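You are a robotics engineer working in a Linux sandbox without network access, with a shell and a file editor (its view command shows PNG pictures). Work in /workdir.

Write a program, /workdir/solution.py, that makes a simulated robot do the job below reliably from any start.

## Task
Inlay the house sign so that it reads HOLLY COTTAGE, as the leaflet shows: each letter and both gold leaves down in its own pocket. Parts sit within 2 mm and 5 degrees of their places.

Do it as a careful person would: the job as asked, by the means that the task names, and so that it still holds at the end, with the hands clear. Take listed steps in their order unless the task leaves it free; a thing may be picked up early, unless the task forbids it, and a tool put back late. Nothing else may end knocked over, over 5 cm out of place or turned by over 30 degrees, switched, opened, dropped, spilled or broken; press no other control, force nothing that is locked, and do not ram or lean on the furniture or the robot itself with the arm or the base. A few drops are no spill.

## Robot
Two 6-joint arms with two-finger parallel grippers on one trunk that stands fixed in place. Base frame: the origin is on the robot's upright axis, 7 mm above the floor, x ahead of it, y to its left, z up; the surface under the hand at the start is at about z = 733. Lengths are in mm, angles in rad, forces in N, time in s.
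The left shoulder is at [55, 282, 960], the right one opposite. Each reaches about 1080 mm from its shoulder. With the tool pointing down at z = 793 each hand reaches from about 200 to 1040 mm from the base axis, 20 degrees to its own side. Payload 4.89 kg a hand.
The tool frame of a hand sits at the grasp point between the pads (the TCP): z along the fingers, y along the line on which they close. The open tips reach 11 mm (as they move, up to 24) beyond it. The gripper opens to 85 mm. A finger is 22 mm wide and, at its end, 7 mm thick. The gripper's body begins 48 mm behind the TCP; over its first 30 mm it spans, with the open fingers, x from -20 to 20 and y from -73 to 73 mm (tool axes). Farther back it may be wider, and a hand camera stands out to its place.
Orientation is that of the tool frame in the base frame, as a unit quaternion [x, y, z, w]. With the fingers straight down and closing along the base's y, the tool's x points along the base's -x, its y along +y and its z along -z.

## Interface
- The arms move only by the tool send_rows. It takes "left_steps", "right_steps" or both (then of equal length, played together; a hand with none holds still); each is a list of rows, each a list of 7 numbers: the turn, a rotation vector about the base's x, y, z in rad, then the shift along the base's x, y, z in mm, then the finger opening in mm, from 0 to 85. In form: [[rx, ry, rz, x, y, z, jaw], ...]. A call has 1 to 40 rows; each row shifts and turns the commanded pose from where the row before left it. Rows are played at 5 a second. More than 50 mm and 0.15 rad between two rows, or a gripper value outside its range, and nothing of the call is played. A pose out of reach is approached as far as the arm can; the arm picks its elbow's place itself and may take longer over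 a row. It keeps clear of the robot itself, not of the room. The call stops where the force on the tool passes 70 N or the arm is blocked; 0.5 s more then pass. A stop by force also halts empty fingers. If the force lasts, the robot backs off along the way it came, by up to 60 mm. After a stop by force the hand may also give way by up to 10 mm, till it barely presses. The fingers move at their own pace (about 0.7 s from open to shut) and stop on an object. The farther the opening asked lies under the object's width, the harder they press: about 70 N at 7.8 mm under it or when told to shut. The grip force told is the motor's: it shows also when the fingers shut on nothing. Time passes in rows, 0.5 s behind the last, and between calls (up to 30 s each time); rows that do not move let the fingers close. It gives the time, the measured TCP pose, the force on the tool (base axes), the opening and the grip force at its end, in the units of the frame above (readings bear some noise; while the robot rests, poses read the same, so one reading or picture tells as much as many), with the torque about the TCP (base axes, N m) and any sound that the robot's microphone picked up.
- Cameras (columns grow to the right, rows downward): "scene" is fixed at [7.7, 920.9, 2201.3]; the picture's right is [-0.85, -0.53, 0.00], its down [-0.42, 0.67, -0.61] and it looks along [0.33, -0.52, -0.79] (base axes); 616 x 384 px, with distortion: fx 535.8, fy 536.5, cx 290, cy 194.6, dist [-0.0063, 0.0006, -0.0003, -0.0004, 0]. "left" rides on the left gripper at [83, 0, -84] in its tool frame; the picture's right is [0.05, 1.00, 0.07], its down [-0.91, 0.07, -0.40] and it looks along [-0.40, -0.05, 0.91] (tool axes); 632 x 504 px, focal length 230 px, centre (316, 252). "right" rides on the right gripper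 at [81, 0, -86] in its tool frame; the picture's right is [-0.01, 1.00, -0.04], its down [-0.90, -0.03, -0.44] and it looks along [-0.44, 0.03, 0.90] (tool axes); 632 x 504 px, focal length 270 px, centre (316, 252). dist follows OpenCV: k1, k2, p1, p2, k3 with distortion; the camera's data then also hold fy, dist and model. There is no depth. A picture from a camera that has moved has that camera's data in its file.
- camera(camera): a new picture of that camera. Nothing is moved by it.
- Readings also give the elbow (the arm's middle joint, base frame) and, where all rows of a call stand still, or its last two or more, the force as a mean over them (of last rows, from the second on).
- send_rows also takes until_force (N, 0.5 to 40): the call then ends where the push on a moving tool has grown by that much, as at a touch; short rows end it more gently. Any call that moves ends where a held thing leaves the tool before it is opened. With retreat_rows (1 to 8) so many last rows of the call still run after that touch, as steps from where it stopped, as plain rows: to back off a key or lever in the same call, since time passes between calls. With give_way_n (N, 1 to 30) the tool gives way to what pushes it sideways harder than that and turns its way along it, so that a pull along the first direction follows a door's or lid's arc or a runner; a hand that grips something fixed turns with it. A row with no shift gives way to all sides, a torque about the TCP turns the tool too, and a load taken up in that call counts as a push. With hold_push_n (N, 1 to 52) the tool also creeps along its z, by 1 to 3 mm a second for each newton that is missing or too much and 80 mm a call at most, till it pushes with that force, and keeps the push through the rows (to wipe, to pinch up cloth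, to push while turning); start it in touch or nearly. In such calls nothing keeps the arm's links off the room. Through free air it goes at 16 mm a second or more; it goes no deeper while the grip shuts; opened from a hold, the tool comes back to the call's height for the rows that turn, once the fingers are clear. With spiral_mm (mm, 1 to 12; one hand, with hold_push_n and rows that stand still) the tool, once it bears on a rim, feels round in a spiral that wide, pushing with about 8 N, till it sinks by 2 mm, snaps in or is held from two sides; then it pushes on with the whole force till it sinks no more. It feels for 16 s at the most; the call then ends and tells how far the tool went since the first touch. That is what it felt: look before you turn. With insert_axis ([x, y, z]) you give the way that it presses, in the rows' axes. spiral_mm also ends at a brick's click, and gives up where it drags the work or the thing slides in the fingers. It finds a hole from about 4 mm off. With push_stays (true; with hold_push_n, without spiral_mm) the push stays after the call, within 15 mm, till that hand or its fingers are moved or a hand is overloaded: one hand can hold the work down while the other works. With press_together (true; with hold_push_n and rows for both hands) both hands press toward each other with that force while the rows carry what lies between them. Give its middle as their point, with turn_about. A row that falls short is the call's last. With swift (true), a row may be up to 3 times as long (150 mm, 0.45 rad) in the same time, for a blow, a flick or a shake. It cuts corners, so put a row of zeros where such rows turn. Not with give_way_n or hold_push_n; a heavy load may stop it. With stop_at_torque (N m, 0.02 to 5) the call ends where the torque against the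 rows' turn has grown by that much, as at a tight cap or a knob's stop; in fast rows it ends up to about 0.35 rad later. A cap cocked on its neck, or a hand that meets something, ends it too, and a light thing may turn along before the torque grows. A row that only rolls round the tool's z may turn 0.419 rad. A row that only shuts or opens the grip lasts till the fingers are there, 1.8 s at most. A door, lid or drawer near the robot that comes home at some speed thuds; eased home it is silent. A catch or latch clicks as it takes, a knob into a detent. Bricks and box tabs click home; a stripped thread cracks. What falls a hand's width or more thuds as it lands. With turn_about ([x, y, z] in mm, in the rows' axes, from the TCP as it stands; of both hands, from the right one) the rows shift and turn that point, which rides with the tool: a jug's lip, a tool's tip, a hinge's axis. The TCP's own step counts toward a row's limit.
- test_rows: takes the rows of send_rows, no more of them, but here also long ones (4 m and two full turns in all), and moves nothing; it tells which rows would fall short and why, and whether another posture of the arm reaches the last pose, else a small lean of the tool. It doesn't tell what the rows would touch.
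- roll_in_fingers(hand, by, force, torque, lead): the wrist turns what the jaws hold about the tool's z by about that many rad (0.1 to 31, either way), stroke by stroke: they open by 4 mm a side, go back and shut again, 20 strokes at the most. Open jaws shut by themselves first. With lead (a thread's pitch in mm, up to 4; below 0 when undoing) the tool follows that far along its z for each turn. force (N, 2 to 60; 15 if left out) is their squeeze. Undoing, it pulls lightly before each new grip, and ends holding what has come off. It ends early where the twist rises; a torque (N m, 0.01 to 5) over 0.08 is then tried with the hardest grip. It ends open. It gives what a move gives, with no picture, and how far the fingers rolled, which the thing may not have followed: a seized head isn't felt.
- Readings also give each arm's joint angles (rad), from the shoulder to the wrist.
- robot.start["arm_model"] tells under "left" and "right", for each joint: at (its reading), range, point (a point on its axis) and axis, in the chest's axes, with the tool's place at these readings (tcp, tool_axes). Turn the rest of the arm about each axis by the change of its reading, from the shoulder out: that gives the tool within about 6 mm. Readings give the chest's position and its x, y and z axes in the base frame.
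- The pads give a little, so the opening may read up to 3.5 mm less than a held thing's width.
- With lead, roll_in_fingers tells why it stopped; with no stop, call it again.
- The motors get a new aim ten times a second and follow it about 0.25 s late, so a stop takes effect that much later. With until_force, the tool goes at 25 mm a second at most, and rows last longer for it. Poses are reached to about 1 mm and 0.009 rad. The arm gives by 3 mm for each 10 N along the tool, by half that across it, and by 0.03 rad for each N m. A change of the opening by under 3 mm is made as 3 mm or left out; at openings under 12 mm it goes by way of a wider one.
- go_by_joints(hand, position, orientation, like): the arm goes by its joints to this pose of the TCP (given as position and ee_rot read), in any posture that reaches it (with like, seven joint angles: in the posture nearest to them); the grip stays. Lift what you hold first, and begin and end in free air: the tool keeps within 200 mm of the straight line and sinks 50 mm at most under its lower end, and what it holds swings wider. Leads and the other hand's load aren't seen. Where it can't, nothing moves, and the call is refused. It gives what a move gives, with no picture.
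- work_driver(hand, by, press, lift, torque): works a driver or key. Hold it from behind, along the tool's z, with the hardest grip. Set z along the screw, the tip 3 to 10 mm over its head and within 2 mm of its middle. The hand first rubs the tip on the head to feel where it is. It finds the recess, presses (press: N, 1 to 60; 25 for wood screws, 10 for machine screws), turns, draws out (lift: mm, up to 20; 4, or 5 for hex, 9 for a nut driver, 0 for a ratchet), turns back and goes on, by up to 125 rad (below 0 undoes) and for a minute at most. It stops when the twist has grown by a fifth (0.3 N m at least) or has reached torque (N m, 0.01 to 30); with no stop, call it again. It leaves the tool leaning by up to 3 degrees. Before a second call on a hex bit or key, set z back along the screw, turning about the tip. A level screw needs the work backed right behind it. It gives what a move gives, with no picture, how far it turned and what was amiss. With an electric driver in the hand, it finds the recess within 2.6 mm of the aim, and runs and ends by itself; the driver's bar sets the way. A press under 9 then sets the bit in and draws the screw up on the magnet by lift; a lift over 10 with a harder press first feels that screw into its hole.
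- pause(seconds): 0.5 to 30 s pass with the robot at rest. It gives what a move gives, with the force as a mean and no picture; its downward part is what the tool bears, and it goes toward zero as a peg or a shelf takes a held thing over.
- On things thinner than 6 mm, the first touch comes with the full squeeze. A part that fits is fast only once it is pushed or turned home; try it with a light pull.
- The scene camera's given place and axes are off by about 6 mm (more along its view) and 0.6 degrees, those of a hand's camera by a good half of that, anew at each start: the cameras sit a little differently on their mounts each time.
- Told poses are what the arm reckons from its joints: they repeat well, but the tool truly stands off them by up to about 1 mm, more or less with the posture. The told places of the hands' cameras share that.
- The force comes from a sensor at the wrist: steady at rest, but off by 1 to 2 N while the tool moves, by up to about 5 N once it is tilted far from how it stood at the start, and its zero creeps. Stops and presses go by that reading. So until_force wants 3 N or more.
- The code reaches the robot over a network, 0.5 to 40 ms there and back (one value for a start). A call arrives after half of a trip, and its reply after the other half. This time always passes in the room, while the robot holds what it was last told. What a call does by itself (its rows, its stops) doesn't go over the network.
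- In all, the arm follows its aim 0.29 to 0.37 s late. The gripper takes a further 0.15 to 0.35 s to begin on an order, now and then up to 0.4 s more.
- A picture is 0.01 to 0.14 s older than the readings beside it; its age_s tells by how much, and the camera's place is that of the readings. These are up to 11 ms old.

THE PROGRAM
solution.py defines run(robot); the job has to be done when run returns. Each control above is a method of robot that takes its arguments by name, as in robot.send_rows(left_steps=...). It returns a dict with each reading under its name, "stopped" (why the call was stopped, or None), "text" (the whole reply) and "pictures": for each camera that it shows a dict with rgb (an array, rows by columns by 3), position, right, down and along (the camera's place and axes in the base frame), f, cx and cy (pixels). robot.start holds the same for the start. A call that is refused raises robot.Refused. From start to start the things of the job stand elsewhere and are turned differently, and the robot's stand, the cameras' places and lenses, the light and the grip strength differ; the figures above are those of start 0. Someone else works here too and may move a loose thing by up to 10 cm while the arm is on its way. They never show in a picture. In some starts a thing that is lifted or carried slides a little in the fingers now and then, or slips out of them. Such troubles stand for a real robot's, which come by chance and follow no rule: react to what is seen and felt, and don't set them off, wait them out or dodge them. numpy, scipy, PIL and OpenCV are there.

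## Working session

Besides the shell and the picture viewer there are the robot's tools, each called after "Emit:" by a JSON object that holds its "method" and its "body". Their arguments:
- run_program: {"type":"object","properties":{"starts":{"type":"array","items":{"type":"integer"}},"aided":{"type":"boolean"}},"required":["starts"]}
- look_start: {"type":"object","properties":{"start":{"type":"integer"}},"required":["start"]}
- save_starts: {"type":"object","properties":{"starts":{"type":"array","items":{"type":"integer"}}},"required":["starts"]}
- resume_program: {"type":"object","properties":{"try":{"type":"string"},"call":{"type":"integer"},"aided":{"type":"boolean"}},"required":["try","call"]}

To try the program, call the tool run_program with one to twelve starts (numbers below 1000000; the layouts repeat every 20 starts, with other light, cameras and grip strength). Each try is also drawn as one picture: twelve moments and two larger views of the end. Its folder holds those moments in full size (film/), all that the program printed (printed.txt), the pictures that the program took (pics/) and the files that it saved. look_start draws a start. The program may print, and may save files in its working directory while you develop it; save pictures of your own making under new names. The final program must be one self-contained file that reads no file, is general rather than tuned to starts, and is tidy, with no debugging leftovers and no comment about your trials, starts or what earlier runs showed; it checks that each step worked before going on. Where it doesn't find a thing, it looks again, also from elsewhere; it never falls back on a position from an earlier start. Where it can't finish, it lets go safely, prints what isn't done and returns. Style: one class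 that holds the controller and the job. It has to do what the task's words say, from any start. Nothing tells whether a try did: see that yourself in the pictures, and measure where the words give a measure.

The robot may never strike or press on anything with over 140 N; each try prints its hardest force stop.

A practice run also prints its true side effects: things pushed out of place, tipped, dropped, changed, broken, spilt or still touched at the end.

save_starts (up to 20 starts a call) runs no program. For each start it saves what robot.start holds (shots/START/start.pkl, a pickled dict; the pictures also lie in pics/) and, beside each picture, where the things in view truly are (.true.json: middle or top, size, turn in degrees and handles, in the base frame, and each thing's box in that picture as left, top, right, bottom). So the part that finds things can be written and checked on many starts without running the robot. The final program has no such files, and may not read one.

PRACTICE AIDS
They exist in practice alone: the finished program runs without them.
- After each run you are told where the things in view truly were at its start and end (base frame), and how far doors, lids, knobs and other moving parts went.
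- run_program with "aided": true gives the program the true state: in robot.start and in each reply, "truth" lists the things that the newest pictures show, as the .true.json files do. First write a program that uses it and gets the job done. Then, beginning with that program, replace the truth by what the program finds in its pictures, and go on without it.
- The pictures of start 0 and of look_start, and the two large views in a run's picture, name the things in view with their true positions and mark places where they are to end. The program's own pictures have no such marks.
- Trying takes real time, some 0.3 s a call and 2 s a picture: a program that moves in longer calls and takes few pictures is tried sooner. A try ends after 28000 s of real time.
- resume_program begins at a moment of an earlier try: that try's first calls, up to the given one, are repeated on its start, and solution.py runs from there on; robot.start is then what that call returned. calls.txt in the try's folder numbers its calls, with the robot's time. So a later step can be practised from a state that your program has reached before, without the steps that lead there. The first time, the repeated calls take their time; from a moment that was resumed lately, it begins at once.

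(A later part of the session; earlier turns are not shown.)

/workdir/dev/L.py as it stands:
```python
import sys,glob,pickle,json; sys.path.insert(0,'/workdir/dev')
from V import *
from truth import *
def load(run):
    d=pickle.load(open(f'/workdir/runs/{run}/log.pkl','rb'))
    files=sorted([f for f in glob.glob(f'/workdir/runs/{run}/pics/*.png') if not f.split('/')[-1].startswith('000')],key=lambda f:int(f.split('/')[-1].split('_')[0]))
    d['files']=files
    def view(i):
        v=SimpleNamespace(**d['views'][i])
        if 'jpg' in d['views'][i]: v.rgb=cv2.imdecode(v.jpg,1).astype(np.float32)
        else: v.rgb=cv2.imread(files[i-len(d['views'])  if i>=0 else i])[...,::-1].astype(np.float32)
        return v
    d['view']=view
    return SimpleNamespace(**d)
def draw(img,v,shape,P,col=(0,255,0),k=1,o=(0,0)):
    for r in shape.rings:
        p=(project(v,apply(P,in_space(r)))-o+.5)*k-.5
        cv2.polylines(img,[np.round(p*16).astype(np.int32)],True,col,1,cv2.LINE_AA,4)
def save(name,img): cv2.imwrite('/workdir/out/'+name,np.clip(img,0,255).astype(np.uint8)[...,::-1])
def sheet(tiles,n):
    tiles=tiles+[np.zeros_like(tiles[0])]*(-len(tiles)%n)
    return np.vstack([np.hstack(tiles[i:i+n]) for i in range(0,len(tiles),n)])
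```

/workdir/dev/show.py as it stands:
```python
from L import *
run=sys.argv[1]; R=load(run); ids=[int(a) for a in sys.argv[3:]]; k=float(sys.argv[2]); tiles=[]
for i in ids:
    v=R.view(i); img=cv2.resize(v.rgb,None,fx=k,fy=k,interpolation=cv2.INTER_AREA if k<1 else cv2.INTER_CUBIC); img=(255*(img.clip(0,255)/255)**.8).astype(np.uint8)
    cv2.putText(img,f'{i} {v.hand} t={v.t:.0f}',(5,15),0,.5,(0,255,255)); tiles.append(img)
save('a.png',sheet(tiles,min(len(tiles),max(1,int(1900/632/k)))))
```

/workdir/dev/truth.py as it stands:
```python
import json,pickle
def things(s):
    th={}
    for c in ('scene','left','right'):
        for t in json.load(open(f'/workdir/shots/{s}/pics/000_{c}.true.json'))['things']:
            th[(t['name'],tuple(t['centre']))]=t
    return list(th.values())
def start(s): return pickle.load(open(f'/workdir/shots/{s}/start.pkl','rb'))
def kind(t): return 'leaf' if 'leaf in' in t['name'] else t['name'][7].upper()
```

Emit:
{"method": "run_program", "body": {"starts": [28,33,21,34,39,24]}}

```text
start 28: the program ran to its end; ended at 759 s after 459 calls; force stops 0; side effects: none; picture: runs/012_start28/film.png
truly, at the start (base frame, mm): house sign plaque middle [752.0, -108.0, 752.0], turned -177.0 degrees; letter h inlay middle [578.0, 215.0, 748.0], turned 142.0 degrees; letter o inlay middle [904.0, -260.0, 754.0], turned -29.0 degrees; letter l inlay middle [718.0, 377.0, 754.0], turned 63.0 degrees; letter l inlay middle [815.0, -435.0, 754.0], turned -100.0 degrees; letter y inlay middle [676.0, -391.0, 748.0], turned 116.0 degrees; letter c inlay middle [673.0, 286.0, 754.0], turned -142.0 degrees; letter o inlay middle [517.0, 322.0, 748.0], turned 127.0 degrees; letter t inlay middle [817.0, 304.0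, 754.0], turned 74.0 degrees; letter t inlay middle [730.0, 236.0, 754.0], turned 111.0 degrees; letter a inlay middle [786.0, -368.0, 754.0], turned -75.0 degrees; letter g inlay middle [691.0, -299.0, 748.0], turned 111.0 degrees; letter e inlay middle [826.0, -294.0, 754.0], turned 102.0 degrees; holly leaf inlay middle [785.0, 408.0, 754.0], turned 168.0 degrees; holly leaf inlay middle [984.0, -377.0, 748.0], turned 106.0 degrees; first letter board middle [741.0, 302.0, 747.0], turned -73.0 degrees
truly, at the end (base frame, mm): house sign plaque middle [752.0, -109.0, 752.0], turned -177.0 degrees; letter h inlay middle [827.0, -130.0, 765.0], turned -176.0 degrees; letter o inlay middle [787.0, -133.0, 765.0], turned 5.0 degrees; letter l inlay middle [716.0, -137.0, 765.0], turned -176.0 degrees; letter l inlay middle [750.0, -135.0, 765.0], turned -176.0 degrees; letter y inlay middle [683.0, -139.0, 765.0], turned -177.0 degrees; letter c inlay middle [865.0, -60.0, 765.0], turned -177.0 degrees; letter o inlay middle [825.0, -62.0, 765.0], turned -176.0 degrees; letter t inlay middle [747.0, -66.0, 765.0], turned -177.0 degrees; letter t inlay middle [785.0, -64.0, 765.0], turned -177.0 degrees; letter a inlay middle [712.0, -69.0, 765.0], turned -177.0 degrees; letter g inlay middle [670.0, -71.0, 765.0], turned -177.0 degrees; letter e inlay middle [633.0, -73.0, 765.0], turned -176.0 degrees; holly leaf inlay middle [875.0, -128.0, 765.0], turned -36.0 degrees; holly leaf inlay middle [632.0, -143.0, 765.0], turned -137.0 degrees; yellow cloth middle [452.0, 605.0, 761.0], its own corners [[538.0, 671.0, 742.0], [444.0, 618.0, 742.0], [344.0, 513.0, 742.0], [448.0, 704.0, 742.0]], 28% lying open
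All parts are in their pockets.
274:PHANTOM 585:SPIRAL 700:BLOCKED 700:LOST
sim 759.1 real 1003 cpu 31 pics 81

start 33: the program ran to its end; ended at 709 s after 400 calls; force stops 0; side effects: none; picture: runs/012_start33/film.png
truly, at the start (base frame, mm): house sign plaque middle [802.0, 69.0, 746.0], turned 86.0 degrees; letter h inlay middle [617.0, 360.0, 742.0], turned 45.0 degrees; letter o inlay middle [897.0, 307.0, 748.0], turned 46.0 degrees; letter l inlay middle [792.0, 429.0, 748.0], turned -137.0 degrees; letter l inlay middle [817.0, -236.0, 748.0], turned 69.0 degrees; letter y inlay middle [610.0, -331.0, 742.0], turned 180.0 degrees; letter c inlay middle [748.0, 300.0, 748.0], turned 27.0 degrees; letter o inlay middle [800.0, 338.0, 748.0], turned 54.0 degrees; letter t inlay middle [597.0, 263.0, 742.0], turned 152.0 degrees; letter t inlay middle [631.0, -256.0, 742.0], turned -74.0 degrees; letter a inlay middle [862.0, -200.0, 748.0], turned 48.0 degrees; letter g inlay middle [733.0, -214.0, 748.0], turned -145.0 degrees; letter e inlay middle [802.0, -316.0, 748.0], turned -171.0 degrees; holly leaf inlay middle [925.0, 456.0, 752.0], turned -111.0 degrees; holly leaf inlay middle [857.0, -316.0, 748.0], turned -7.0 degrees; second letter board middle [798.0, -254.0, 741.0], turned -91.0 degrees
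truly, at the end (base frame, mm): house sign plaque middle [802.0, 69.0, 746.0], turned 86.0 degrees; letter h inlay middle [768.0, -6.0, 760.0], turned 86.0 degrees; letter o inlay middle [771.0, 36.0, 760.0], turned 86.0 degrees; letter l inlay middle [774.0, 76.0, 760.0], turned 86.0 degrees; letter l inlay middle [777.0, 111.0, 760.0], turned 86.0 degrees; letter y inlay middle [779.0, 147.0, 760.0], turned 86.0 degrees; letter c inlay middle [838.0, -56.0, 760.0], turned 86.0 degrees; letter o inlay middle [841.0, -13.0, 760.0], turned 86.0 degrees; letter t inlay middle [844.0, 29.0, 760.0], turned 86.0 degrees; letter t inlay middle [846.0, 69.0, 760.0], turned 86.0 degrees; letter a inlay middle [849.0, 106.0, 760.0], turned 86.0 degrees; letter g inlay middle [852.0, 150.0, 760.0], turned 86.0 degrees; letter e inlay middle [856.0, 190.0, 760.0], turned 86.0 degrees; holly leaf inlay middle [764.0, -58.0, 760.0], turned -134.0 degrees; holly leaf inlay middle [782.0, 200.0, 760.0], turned 126.0 degrees; blue t-shirt middle [624.0, -699.0, 775.0], its own corners (two of the hem, then the upper outer ends) [[634.0, -582.0, 736.0], [643.0, -710.0, 736.0], [520.0, -599.0, 737.0], [695.0, -627.0, 735.0]], the middle of its top edge [600.0, -833.0, 740.0], 13% lying open
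All parts are in their pockets.
194:PHANTOM 595:PHANTOM 614:SLID
sim 709.4 real 722 cpu 31 pics 86

start 21: the program ran to its end; ended at 547 s after 340 calls; force stops 0; side effects: none; picture: runs/012_start21/film.png
truly, at the start (base frame, mm): house sign plaque middle [701.0, -45.0, 743.0], turned -1.0 degrees; letter h inlay middle [737.0, 300.0, 745.0], turned -59.0 degrees; letter o inlay middle [831.0, 172.0, 745.0], turned 88.0 degrees; letter l inlay middle [761.0, 260.0, 745.0], turned 77.0 degrees; letter l inlay middle [731.0, -317.0, 745.0], turned -103.0 degrees; letter y inlay middle [470.0, -327.0, 739.0], turned -177.0 degrees; letter c inlay middle [594.0, -303.0, 745.0], turned -55.0 degrees; letter o inlay middle [579.0, 166.0, 739.0], turned 108.0 degrees; letter t inlay middle [751.0, -279.0, 745.0], turned -82.0 degrees; letter t inlay middle [649.0, -377.0, 745.0], turned -11.0 degrees; letter a inlay middle [684.0, 262.0, 745.0], turned -51.0 degrees; letter g inlay middle [766.0, 191.0, 745.0], turned -169.0 degrees; letter e inlay middle [701.0, -270.0, 748.0], turned 1.0 degrees; holly leaf inlay middle [831.0, 279.0, 745.0], turned -179.0 degrees; holly leaf inlay middle [782.0, -336.0, 745.0], turned 124.0 degrees; second letter board middle [695.0, -355.0, 738.0], turned -81.0 degrees
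truly, at the end (base frame, mm): house sign plaque middle [702.0, -45.0, 743.0], turned -1.0 degrees; letter h inlay middle [632.0, -18.0, 755.0], turned -1.0 degrees; letter o inlay middle [670.0, -19.0, 755.0], turned -1.0 degrees; letter l inlay middle [707.0, -19.0, 755.0], turned -1.0 degrees; letter l inlay middle [739.0, -20.0, 755.0], turned -1.0 degrees; letter y inlay middle [772.0, -20.0, 755.0], turned -1.0 degrees; letter c inlay middle [589.0, -83.0, 755.0], turned -1.0 degrees; letter o inlay middle [628.0, -84.0, 755.0], turned 0.0 degrees; letter t inlay middle [704.0, -85.0, 755.0], turned -1.0 degrees; letter t inlay middle [667.0, -85.0, 755.0], turned -1.0 degrees; letter a inlay middle [738.0, -87.0, 755.0], turned -1.0 degrees; letter g inlay middle [778.0, -87.0, 755.0], turned -1.0 degrees; letter e inlay middle [815.0, -88.0, 755.0], turned -2.0 degrees; holly leaf inlay middle [820.0, -21.0, 755.0], turned 39.0 degrees; holly leaf inlay middle [584.0, -16.0, 755.0], turned 139.0 degrees; blue t-shirt middle [472.0, -799.0, 773.0], its own corners (two of the hem, then the upper outer ends) [[495.0, -683.0, 734.0], [489.0, -812.0, 734.0], [380.0, -687.0, 734.0], [550.0, -734.0, 733.0]], the middle of its top edge [433.0, -929.0, 738.0], 13% lying open
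All parts are in their pockets.

sim 546.6 real 571 cpu 23 pics 73

start 34: the program ran to its end; ended at 667 s after 384 calls; force stops 0; side effects: none; picture: runs/012_start34/film.png
truly, at the start (base frame, mm): house sign plaque middle [743.0, -214.0, 753.0], turned -107.0 degrees; letter h inlay middle [690.0, 146.0, 756.0], turned 157.0 degrees; letter o inlay middle [841.0, 9.0, 756.0], turned 168.0 degrees; letter l inlay middle [760.0, 92.0, 756.0], turned -106.0 degrees; letter l inlay middle [593.0, -524.0, 756.0], turned -17.0 degrees; letter y inlay middle [712.0, 203.0, 756.0], turned -112.0 degrees; letter c inlay middle [600.0, -419.0, 756.0], turned 46.0 degrees; letter o inlay middle [621.0, 226.0, 750.0], turned 98.0 degrees; letter t inlay middle [712.0, -507.0, 756.0], turned 162.0 degrees; letter t inlay middle [443.0, -402.0, 750.0], turned 56.0 degrees; letter a inlay middle [531.0, -548.0, 756.0], turned -35.0 degrees; letter g inlay middle [518.0, -347.0, 750.0], turned 38.0 degrees; letter e inlay middle [779.0, 167.0, 756.0], turned 139.0 degrees; holly leaf inlay middle [810.0, 74.0, 756.0], turned -161.0 degrees; holly leaf inlay middle [683.0, -583.0, 756.0], turned 23.0 degrees; first letter board middle [774.0, 116.0, 748.0], turned -106.0 degrees
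truly, at the end (base frame, mm): house sign plaque middle [744.0, -214.0, 753.0], turned -107.0 degrees; letter h inlay middle [793.0, -149.0, 767.0], turned -107.0 degrees; letter o inlay middle [724.0, -126.0, 767.0], turned -107.0 degrees; letter l inlay middle [769.0, -227.0, 767.0], turned -108.0 degrees; letter l inlay middle [759.0, -261.0, 767.0], turned -108.0 degrees; letter y inlay middle [748.0, -295.0, 767.0], turned -107.0 degrees; letter c inlay middle [737.0, -85.0, 767.0], turned -107.0 degrees; letter o inlay middle [781.0, -190.0, 767.0], turned -106.0 degrees; letter t inlay middle [712.0, -165.0, 767.0], turned -107.0 degrees; letter t inlay middle [701.0, -204.0, 767.0], turned -107.0 degrees; letter a inlay middle [690.0, -240.0, 767.0], turned -107.0 degrees; letter g inlay middle [676.0, -281.0, 767.0], turned -107.0 degrees; letter e inlay middle [665.0, -320.0, 767.0], turned -107.0 degrees; holly leaf inlay middle [733.0, -345.0, 767.0], turned -68.0 degrees; holly leaf inlay middle [809.0, -100.0, 767.0], turned 33.0 degrees; second letter board middle [622.0, -511.0, 748.0], turned -108.0 degrees
All parts are in their pockets.

sim 666.6 real 668 cpu 39 pics 85

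start 39: the program ran to its end; ended at 1402 s after 644 calls; force stops 0; side effects: none; picture: runs/012_start39/film.png
truly, at the start (base frame, mm): house sign plaque middle [733.0, 127.0, 762.0], turned 179.0 degrees; letter h inlay middle [630.0, 454.0, 764.0], turned -130.0 degrees; letter o inlay middle [797.0, 399.0, 764.0], turned 63.0 degrees; letter l inlay middle [730.0, 538.0, 767.0], turned 160.0 degrees; letter l inlay middle [829.0, -208.0, 764.0], turned 3.0 degrees; letter y inlay middle [631.0, -228.0, 758.0], turned -59.0 degrees; letter c inlay middle [724.0, 431.0, 764.0], turned 39.0 degrees; letter o inlay middle [538.0, 344.0, 758.0], turned -36.0 degrees; letter t inlay middle [531.0, 506.0, 758.0], turned -47.0 degrees; letter t inlay middle [751.0, -237.0, 764.0], turned -127.0 degrees; letter a inlay middle [878.0, -58.0, 768.0], turned 73.0 degrees; letter g inlay middle [590.0, -91.0, 758.0], turned 175.0 degrees; letter e inlay middle [826.0, -121.0, 764.0], turned -80.0 degrees; holly leaf inlay middle [802.0, 525.0, 764.0], turned 108.0 degrees; holly leaf inlay middle [902.0, -147.0, 764.0], turned -130.0 degrees; first letter board middle [721.0, 455.0, 755.0], turned -80.0 degrees
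truly, at the end (base frame, mm): house sign plaque middle [733.0, 127.0, 762.0], turned 179.0 degrees; letter h inlay middle [813.0, 96.0, 776.0], turned 179.0 degrees; letter o inlay middle [817.0, 171.0, 776.0], turned 180.0 degrees; letter l inlay middle [728.0, 98.0, 776.0], turned 179.0 degrees; letter l inlay middle [691.0, 99.0, 776.0], turned 179.0 degrees; letter y inlay middle [654.0, 99.0, 776.0], turned 179.0 degrees; letter c inlay middle [862.0, 171.0, 776.0], turned 179.0 degrees; letter o inlay middle [769.0, 97.0, 776.0], turned -1.0 degrees; letter t inlay middle [774.0, 172.0, 776.0], turned 179.0 degrees; letter t inlay middle [731.0, 173.0, 776.0], turned 179.0 degrees; letter a inlay middle [738.0, 114.0, 797.0], turned -139.0 degrees; letter g inlay middle [647.0, 175.0, 776.0], turned 179.0 degrees; letter e inlay middle [606.0, 176.0, 776.0], turned 179.0 degrees; holly leaf inlay middle [867.0, 94.0, 776.0], turned -41.0 degrees; holly leaf inlay middle [599.0, 100.0, 776.0], turned -141.0 degrees; house sign leaflet middle [1038.0, 198.0, 893.0], turned -80.0 degrees
h(hand)))  #DBG
  File "solution.py", line 1481, in keep
    if job.state["time_s"] > 1400 or sum(l.split()[1].isupper() for l in LOG) > 25: raise KeyError("watchdog")
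                                                                                    ^^^^^^^^^^^^^^^^^^^^^^^^^^
KeyError: 'watchdog'

308:SLID 398:BLOCKED 398:LOST 422:BLOCKED 422:LOST 941:UNSEATED 941:UNSEATED 946:PHANTOM 958:PHANTOM 969:PHANTOM 987:PHANTOM 998:PHANTOM 1008:PHANTOM 1030:PHANTOM 1402:CRASH
sim 1402.2 real 1320 cpu 176 pics 166

start 24: the program ran to its end; ended at 892 s after 486 calls; force stops 0; side effects: none; picture: runs/012_start24/film.png
truly, at the start (base frame, mm): house sign plaque middle [693.0, 13.0, 741.0], turned -103.0 degrees; letter h inlay middle [518.0, 296.0, 737.0], turned 140.0 degrees; letter o inlay middle [789.0, 256.0, 744.0], turned 133.0 degrees; letter l inlay middle [715.0, 364.0, 744.0], turned -12.0 degrees; letter l inlay middle [645.0, -258.0, 744.0], turned 70.0 degrees; letter y inlay middle [555.0, -138.0, 737.0], turned 173.0 degrees; letter c inlay middle [664.0, 268.0, 744.0], turned 149.0 degrees; letter o inlay middle [543.0, 420.0, 737.0], turned -9.0 degrees; letter t inlay middle [490.0, 204.0, 737.0], turned -59.0 degrees; letter t inlay middle [563.0, -363.0, 744.0], turned 97.0 degrees; letter a inlay middle [704.0, -286.0, 744.0], turned -34.0 degrees; letter g inlay middle [421.0, -290.0, 737.0], turned -118.0 degrees; letter e inlay middle [673.0, -360.0, 744.0], turned 82.0 degrees; holly leaf inlay middle [788.0, 397.0, 744.0], turned 138.0 degrees; holly leaf inlay middle [735.0, -376.0, 744.0], turned 13.0 degrees; second letter board middle [646.0, -315.0, 737.0], turned -87.0 degrees
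truly, at the end (base frame, mm): house sign plaque middle [745.0, -6.0, 741.0], turned -102.0 degrees; letter h inlay middle [784.0, 56.0, 753.0], turned -102.0 degrees; letter o inlay middle [721.0, 72.0, 753.0], turned -103.0 degrees; letter l inlay middle [769.0, -15.0, 753.0], turned -102.0 degrees; letter l inlay middle [761.0, -46.0, 753.0], turned -102.0 degrees; letter y inlay middle [754.0, -78.0, 753.0], turned -102.0 degrees; letter c inlay middle [729.0, 109.0, 753.0], turned -102.0 degrees; letter o inlay middle [776.0, 19.0, 753.0], turned -102.0 degrees; letter t inlay middle [713.0, 35.0, 753.0], turned -102.0 degrees; letter t inlay middle [705.0, -1.0, 753.0], turned -103.0 degrees; letter a inlay middle [698.0, -33.0, 753.0], turned -102.0 degrees; letter g inlay middle [689.0, -71.0, 753.0], turned -102.0 degrees; letter e inlay middle [682.0, -106.0, 753.0], turned -103.0 degrees; holly leaf inlay middle [794.0, 101.0, 753.0], turned 38.0 degrees; holly leaf inlay middle [745.0, -124.0, 753.0], turned -62.0 degrees; blue t-shirt middle [434.0, -739.0, 771.0], its own corners (two of the hem, then the upper outer ends) [[453.0, -622.0, 732.0], [452.0, -751.0, 732.0], [338.0, -630.0, 733.0], [510.0, -672.0, 731.0]], the middle of its top edge [399.0, -870.0, 736.0], 13% lying open
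All parts are in their pockets.

sim 891.5 real 897 cpu 62 pics 104
```

```bash
cd /workdir/runs; awk '$1>=385 && $1<=445' 012_start39/log.txt | cut -c1-230; grep -h "BLOCKED" 012_start28/log.txt | cut -c1-220;  grep -A3 -B4 "BLOCKED" 012_start28/log.txt | grep "scan\|plan" | cut -c1-120; cd ../dev; python3 show.py 012_start39 1 57 58 59
```

```text
  388   scan 51 A(879,-60,26|0.96,0.84,t9) E(826,-121,22|0.98,0.80) leaf(902,-145,25|0.93,0.78)
  388  plan right A [879. -60.] sides 0 gcost 0.00 direct True 0.19
  391   measure 52 [-0.56  0.19 -1.99 -0.01  0.59 -0.04] tilt 8.72 h 7.85 0.96 [0.85]
  397   grip 43.29 43.20 66.80 [0.5, 1.0, 0.2]
  398   BLOCKED right [-149.02 -180.62   -3.91   -0.03    0.13    1.44] stopped in row 6 (right hand): the held thing left the tool; the commanded pose is now the measured one [837.1 -10.2 832.7]
  398   LOST A [837.1 -10.2 832.7] 33.10 .2, 1138.0]
  404   scan 53 E(826,-121,22|0.98,0.81) leaf(902,-146,22|0.97,0.80) A(844,1,17|0.92,0.79) C(769,89,45|0.80,0.83) C(814,159,45|0.81,0.80) L(974,-22,19|0.82,0.45) L(1032,-25,21|0.81,0.29)
  404  plan right A [844.   1.] sides 0 gcost 0.00 direct True 1.29
  411   scan 54 E(826,-121,22|0.99,0.83) A(845,1,17|0.96,0.80)
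  411  plan right A [845.   1.] sides 0 gcost 0.00 direct True 1.02
  414   measure 55 [-0.14  0.09 -1.28 -0.95 -2.43  0.03] tilt 0.76 h -0.39 0.88 [0.85]
  420   grip 43.29 43.20 66.60 [0.1, 0.5, 0.6]
  422   BLOCKED right [-42.03 -45.51  -3.4   -0.    -0.     0.48] stopped in row 12 (right hand): the held thing left the tool; the commanded pose is now the measured one [732.9 127.4 832.1]
  422   LOST A [732.9 127.4 832.1] 33.10 ht_elbow: [380.1, -226.1, 1161.9]
  426   scan 56 L(912,129,43|0.86,0.29) L(833,95,37|0.80,0.29)
  434   scan 57 
  443   scan 58 
  700   BLOCKED right [  -9.12 -165.7     3.55    0.23    0.      0.78] stopped in row 12 (right hand): the held thing left the tool; the commanded pose is now the measured one [ 769.  -236.2  821.1]
  688   scan 71 leaf(984,-377,15|0.97,0.62)
  688  plan right leaf [ 984. -377.] sides 11 gcost 5.03 direct True 5.90
```

View /workdir/out/a.png

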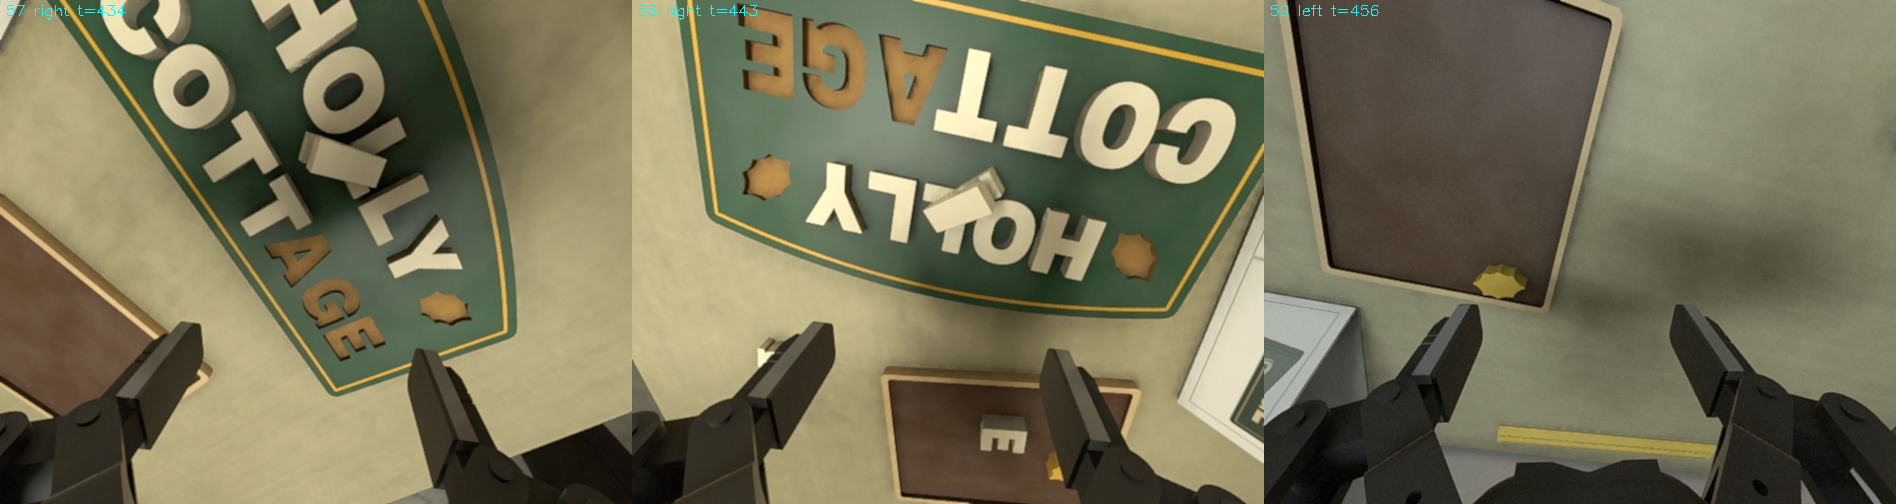

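```bash
cd /workdir/dev && mkdir -p bak && cp p?_*.py bak/ && python3 - <<'E'
from truth import *
import collections
print(collections.Counter(int(t['tilt'])//5*5 for s in range(40) for t in things(s) if 'inlay' in t['name']))
from st import *
import glob
for f in sorted(glob.glob('../runs/012_*/log.txt')):
    n=[];
    for l in open(f):
        w=l.split()
        if len(w)>1 and w[1]=='held': n.append(0)
        if len(w)>1 and w[1]=='touch': n[-1]+=1
    print(f[8:19],n)
E
awk '$1>=470 && $1<=590' ../runs/012_start28/log.txt | grep "held\|touch\|SPIRAL\|seat\|plan\|measure\|plaque" | cut -c1-150
```

```text
Counter({0: 548, 10: 9, 5: 3})
012_start21 [1, 1, 1, 1, 1, 1, 1, 3, 1, 1, 1, 1, 1, 1]
012_start24 [1, 2, 2, 1, 1, 1, 1, 2, 3, 1, 1, 1, 1, 1]
012_start28 [1, 1, 1, 1, 1, 1, 1, 1, 1, 1, 13, 1, 1, 3]
012_start33 [1, 1, 1, 1, 1, 1, 1, 1, 1, 1, 1, 1, 1, 1]
012_start34 [1, 1, 1, 1, 1, 1, 1, 1, 1, 1, 1, 1, 1, 1]
012_start39 [1, 1, 1, 1, 1, 1, 1, 1, 1, 1, 1, 1, 1]
  475   touch [ 1.03 -0.53  3.1 ] 0.70 0 0
  484   touch [-0.74 -0.03  3.2 ] -0.70 0 0
  493   touch [0.21 0.92 3.1 ] 0 0.60 0
  500   touch [0.46 0.   2.9 ] 0 -0.60 0
  509   touch [0.2  0.72 2.9 ] 0 0 0.02
  517   touch [0.49 0.7  3.1 ] 0 0 -0.02
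  522   touch [0.56 0.1  3.  ] 0.70 0.60 0
  531   touch [0.04 0.93 2.8 ] -0.70 0.60 0
  537   touch [-0.38 -0.75  2.9 ] -0.70 -0.60 0
  544   touch [ 0.85 -0.72  2.9 ] 0.70 -0.60 0
  552   touch [ 1.43 -0.55  3.  ] 1.40 0 0
  561   touch [-1.15 -0.11  2.9 ] -1.40 0 0
  585   SPIRAL [-2.53 -1.64 -2.  ] None
  590   plaque [-0.32  1.07 -0.    0.   -0.    0.19] 0.95
  590   seat [-0.06  0.28  0.   -0.   -0.    0.09] 0.96 0.96 1
  590  plan right E [ 826. -293.] sides 0 gcost 0.00 direct True 0.08
```

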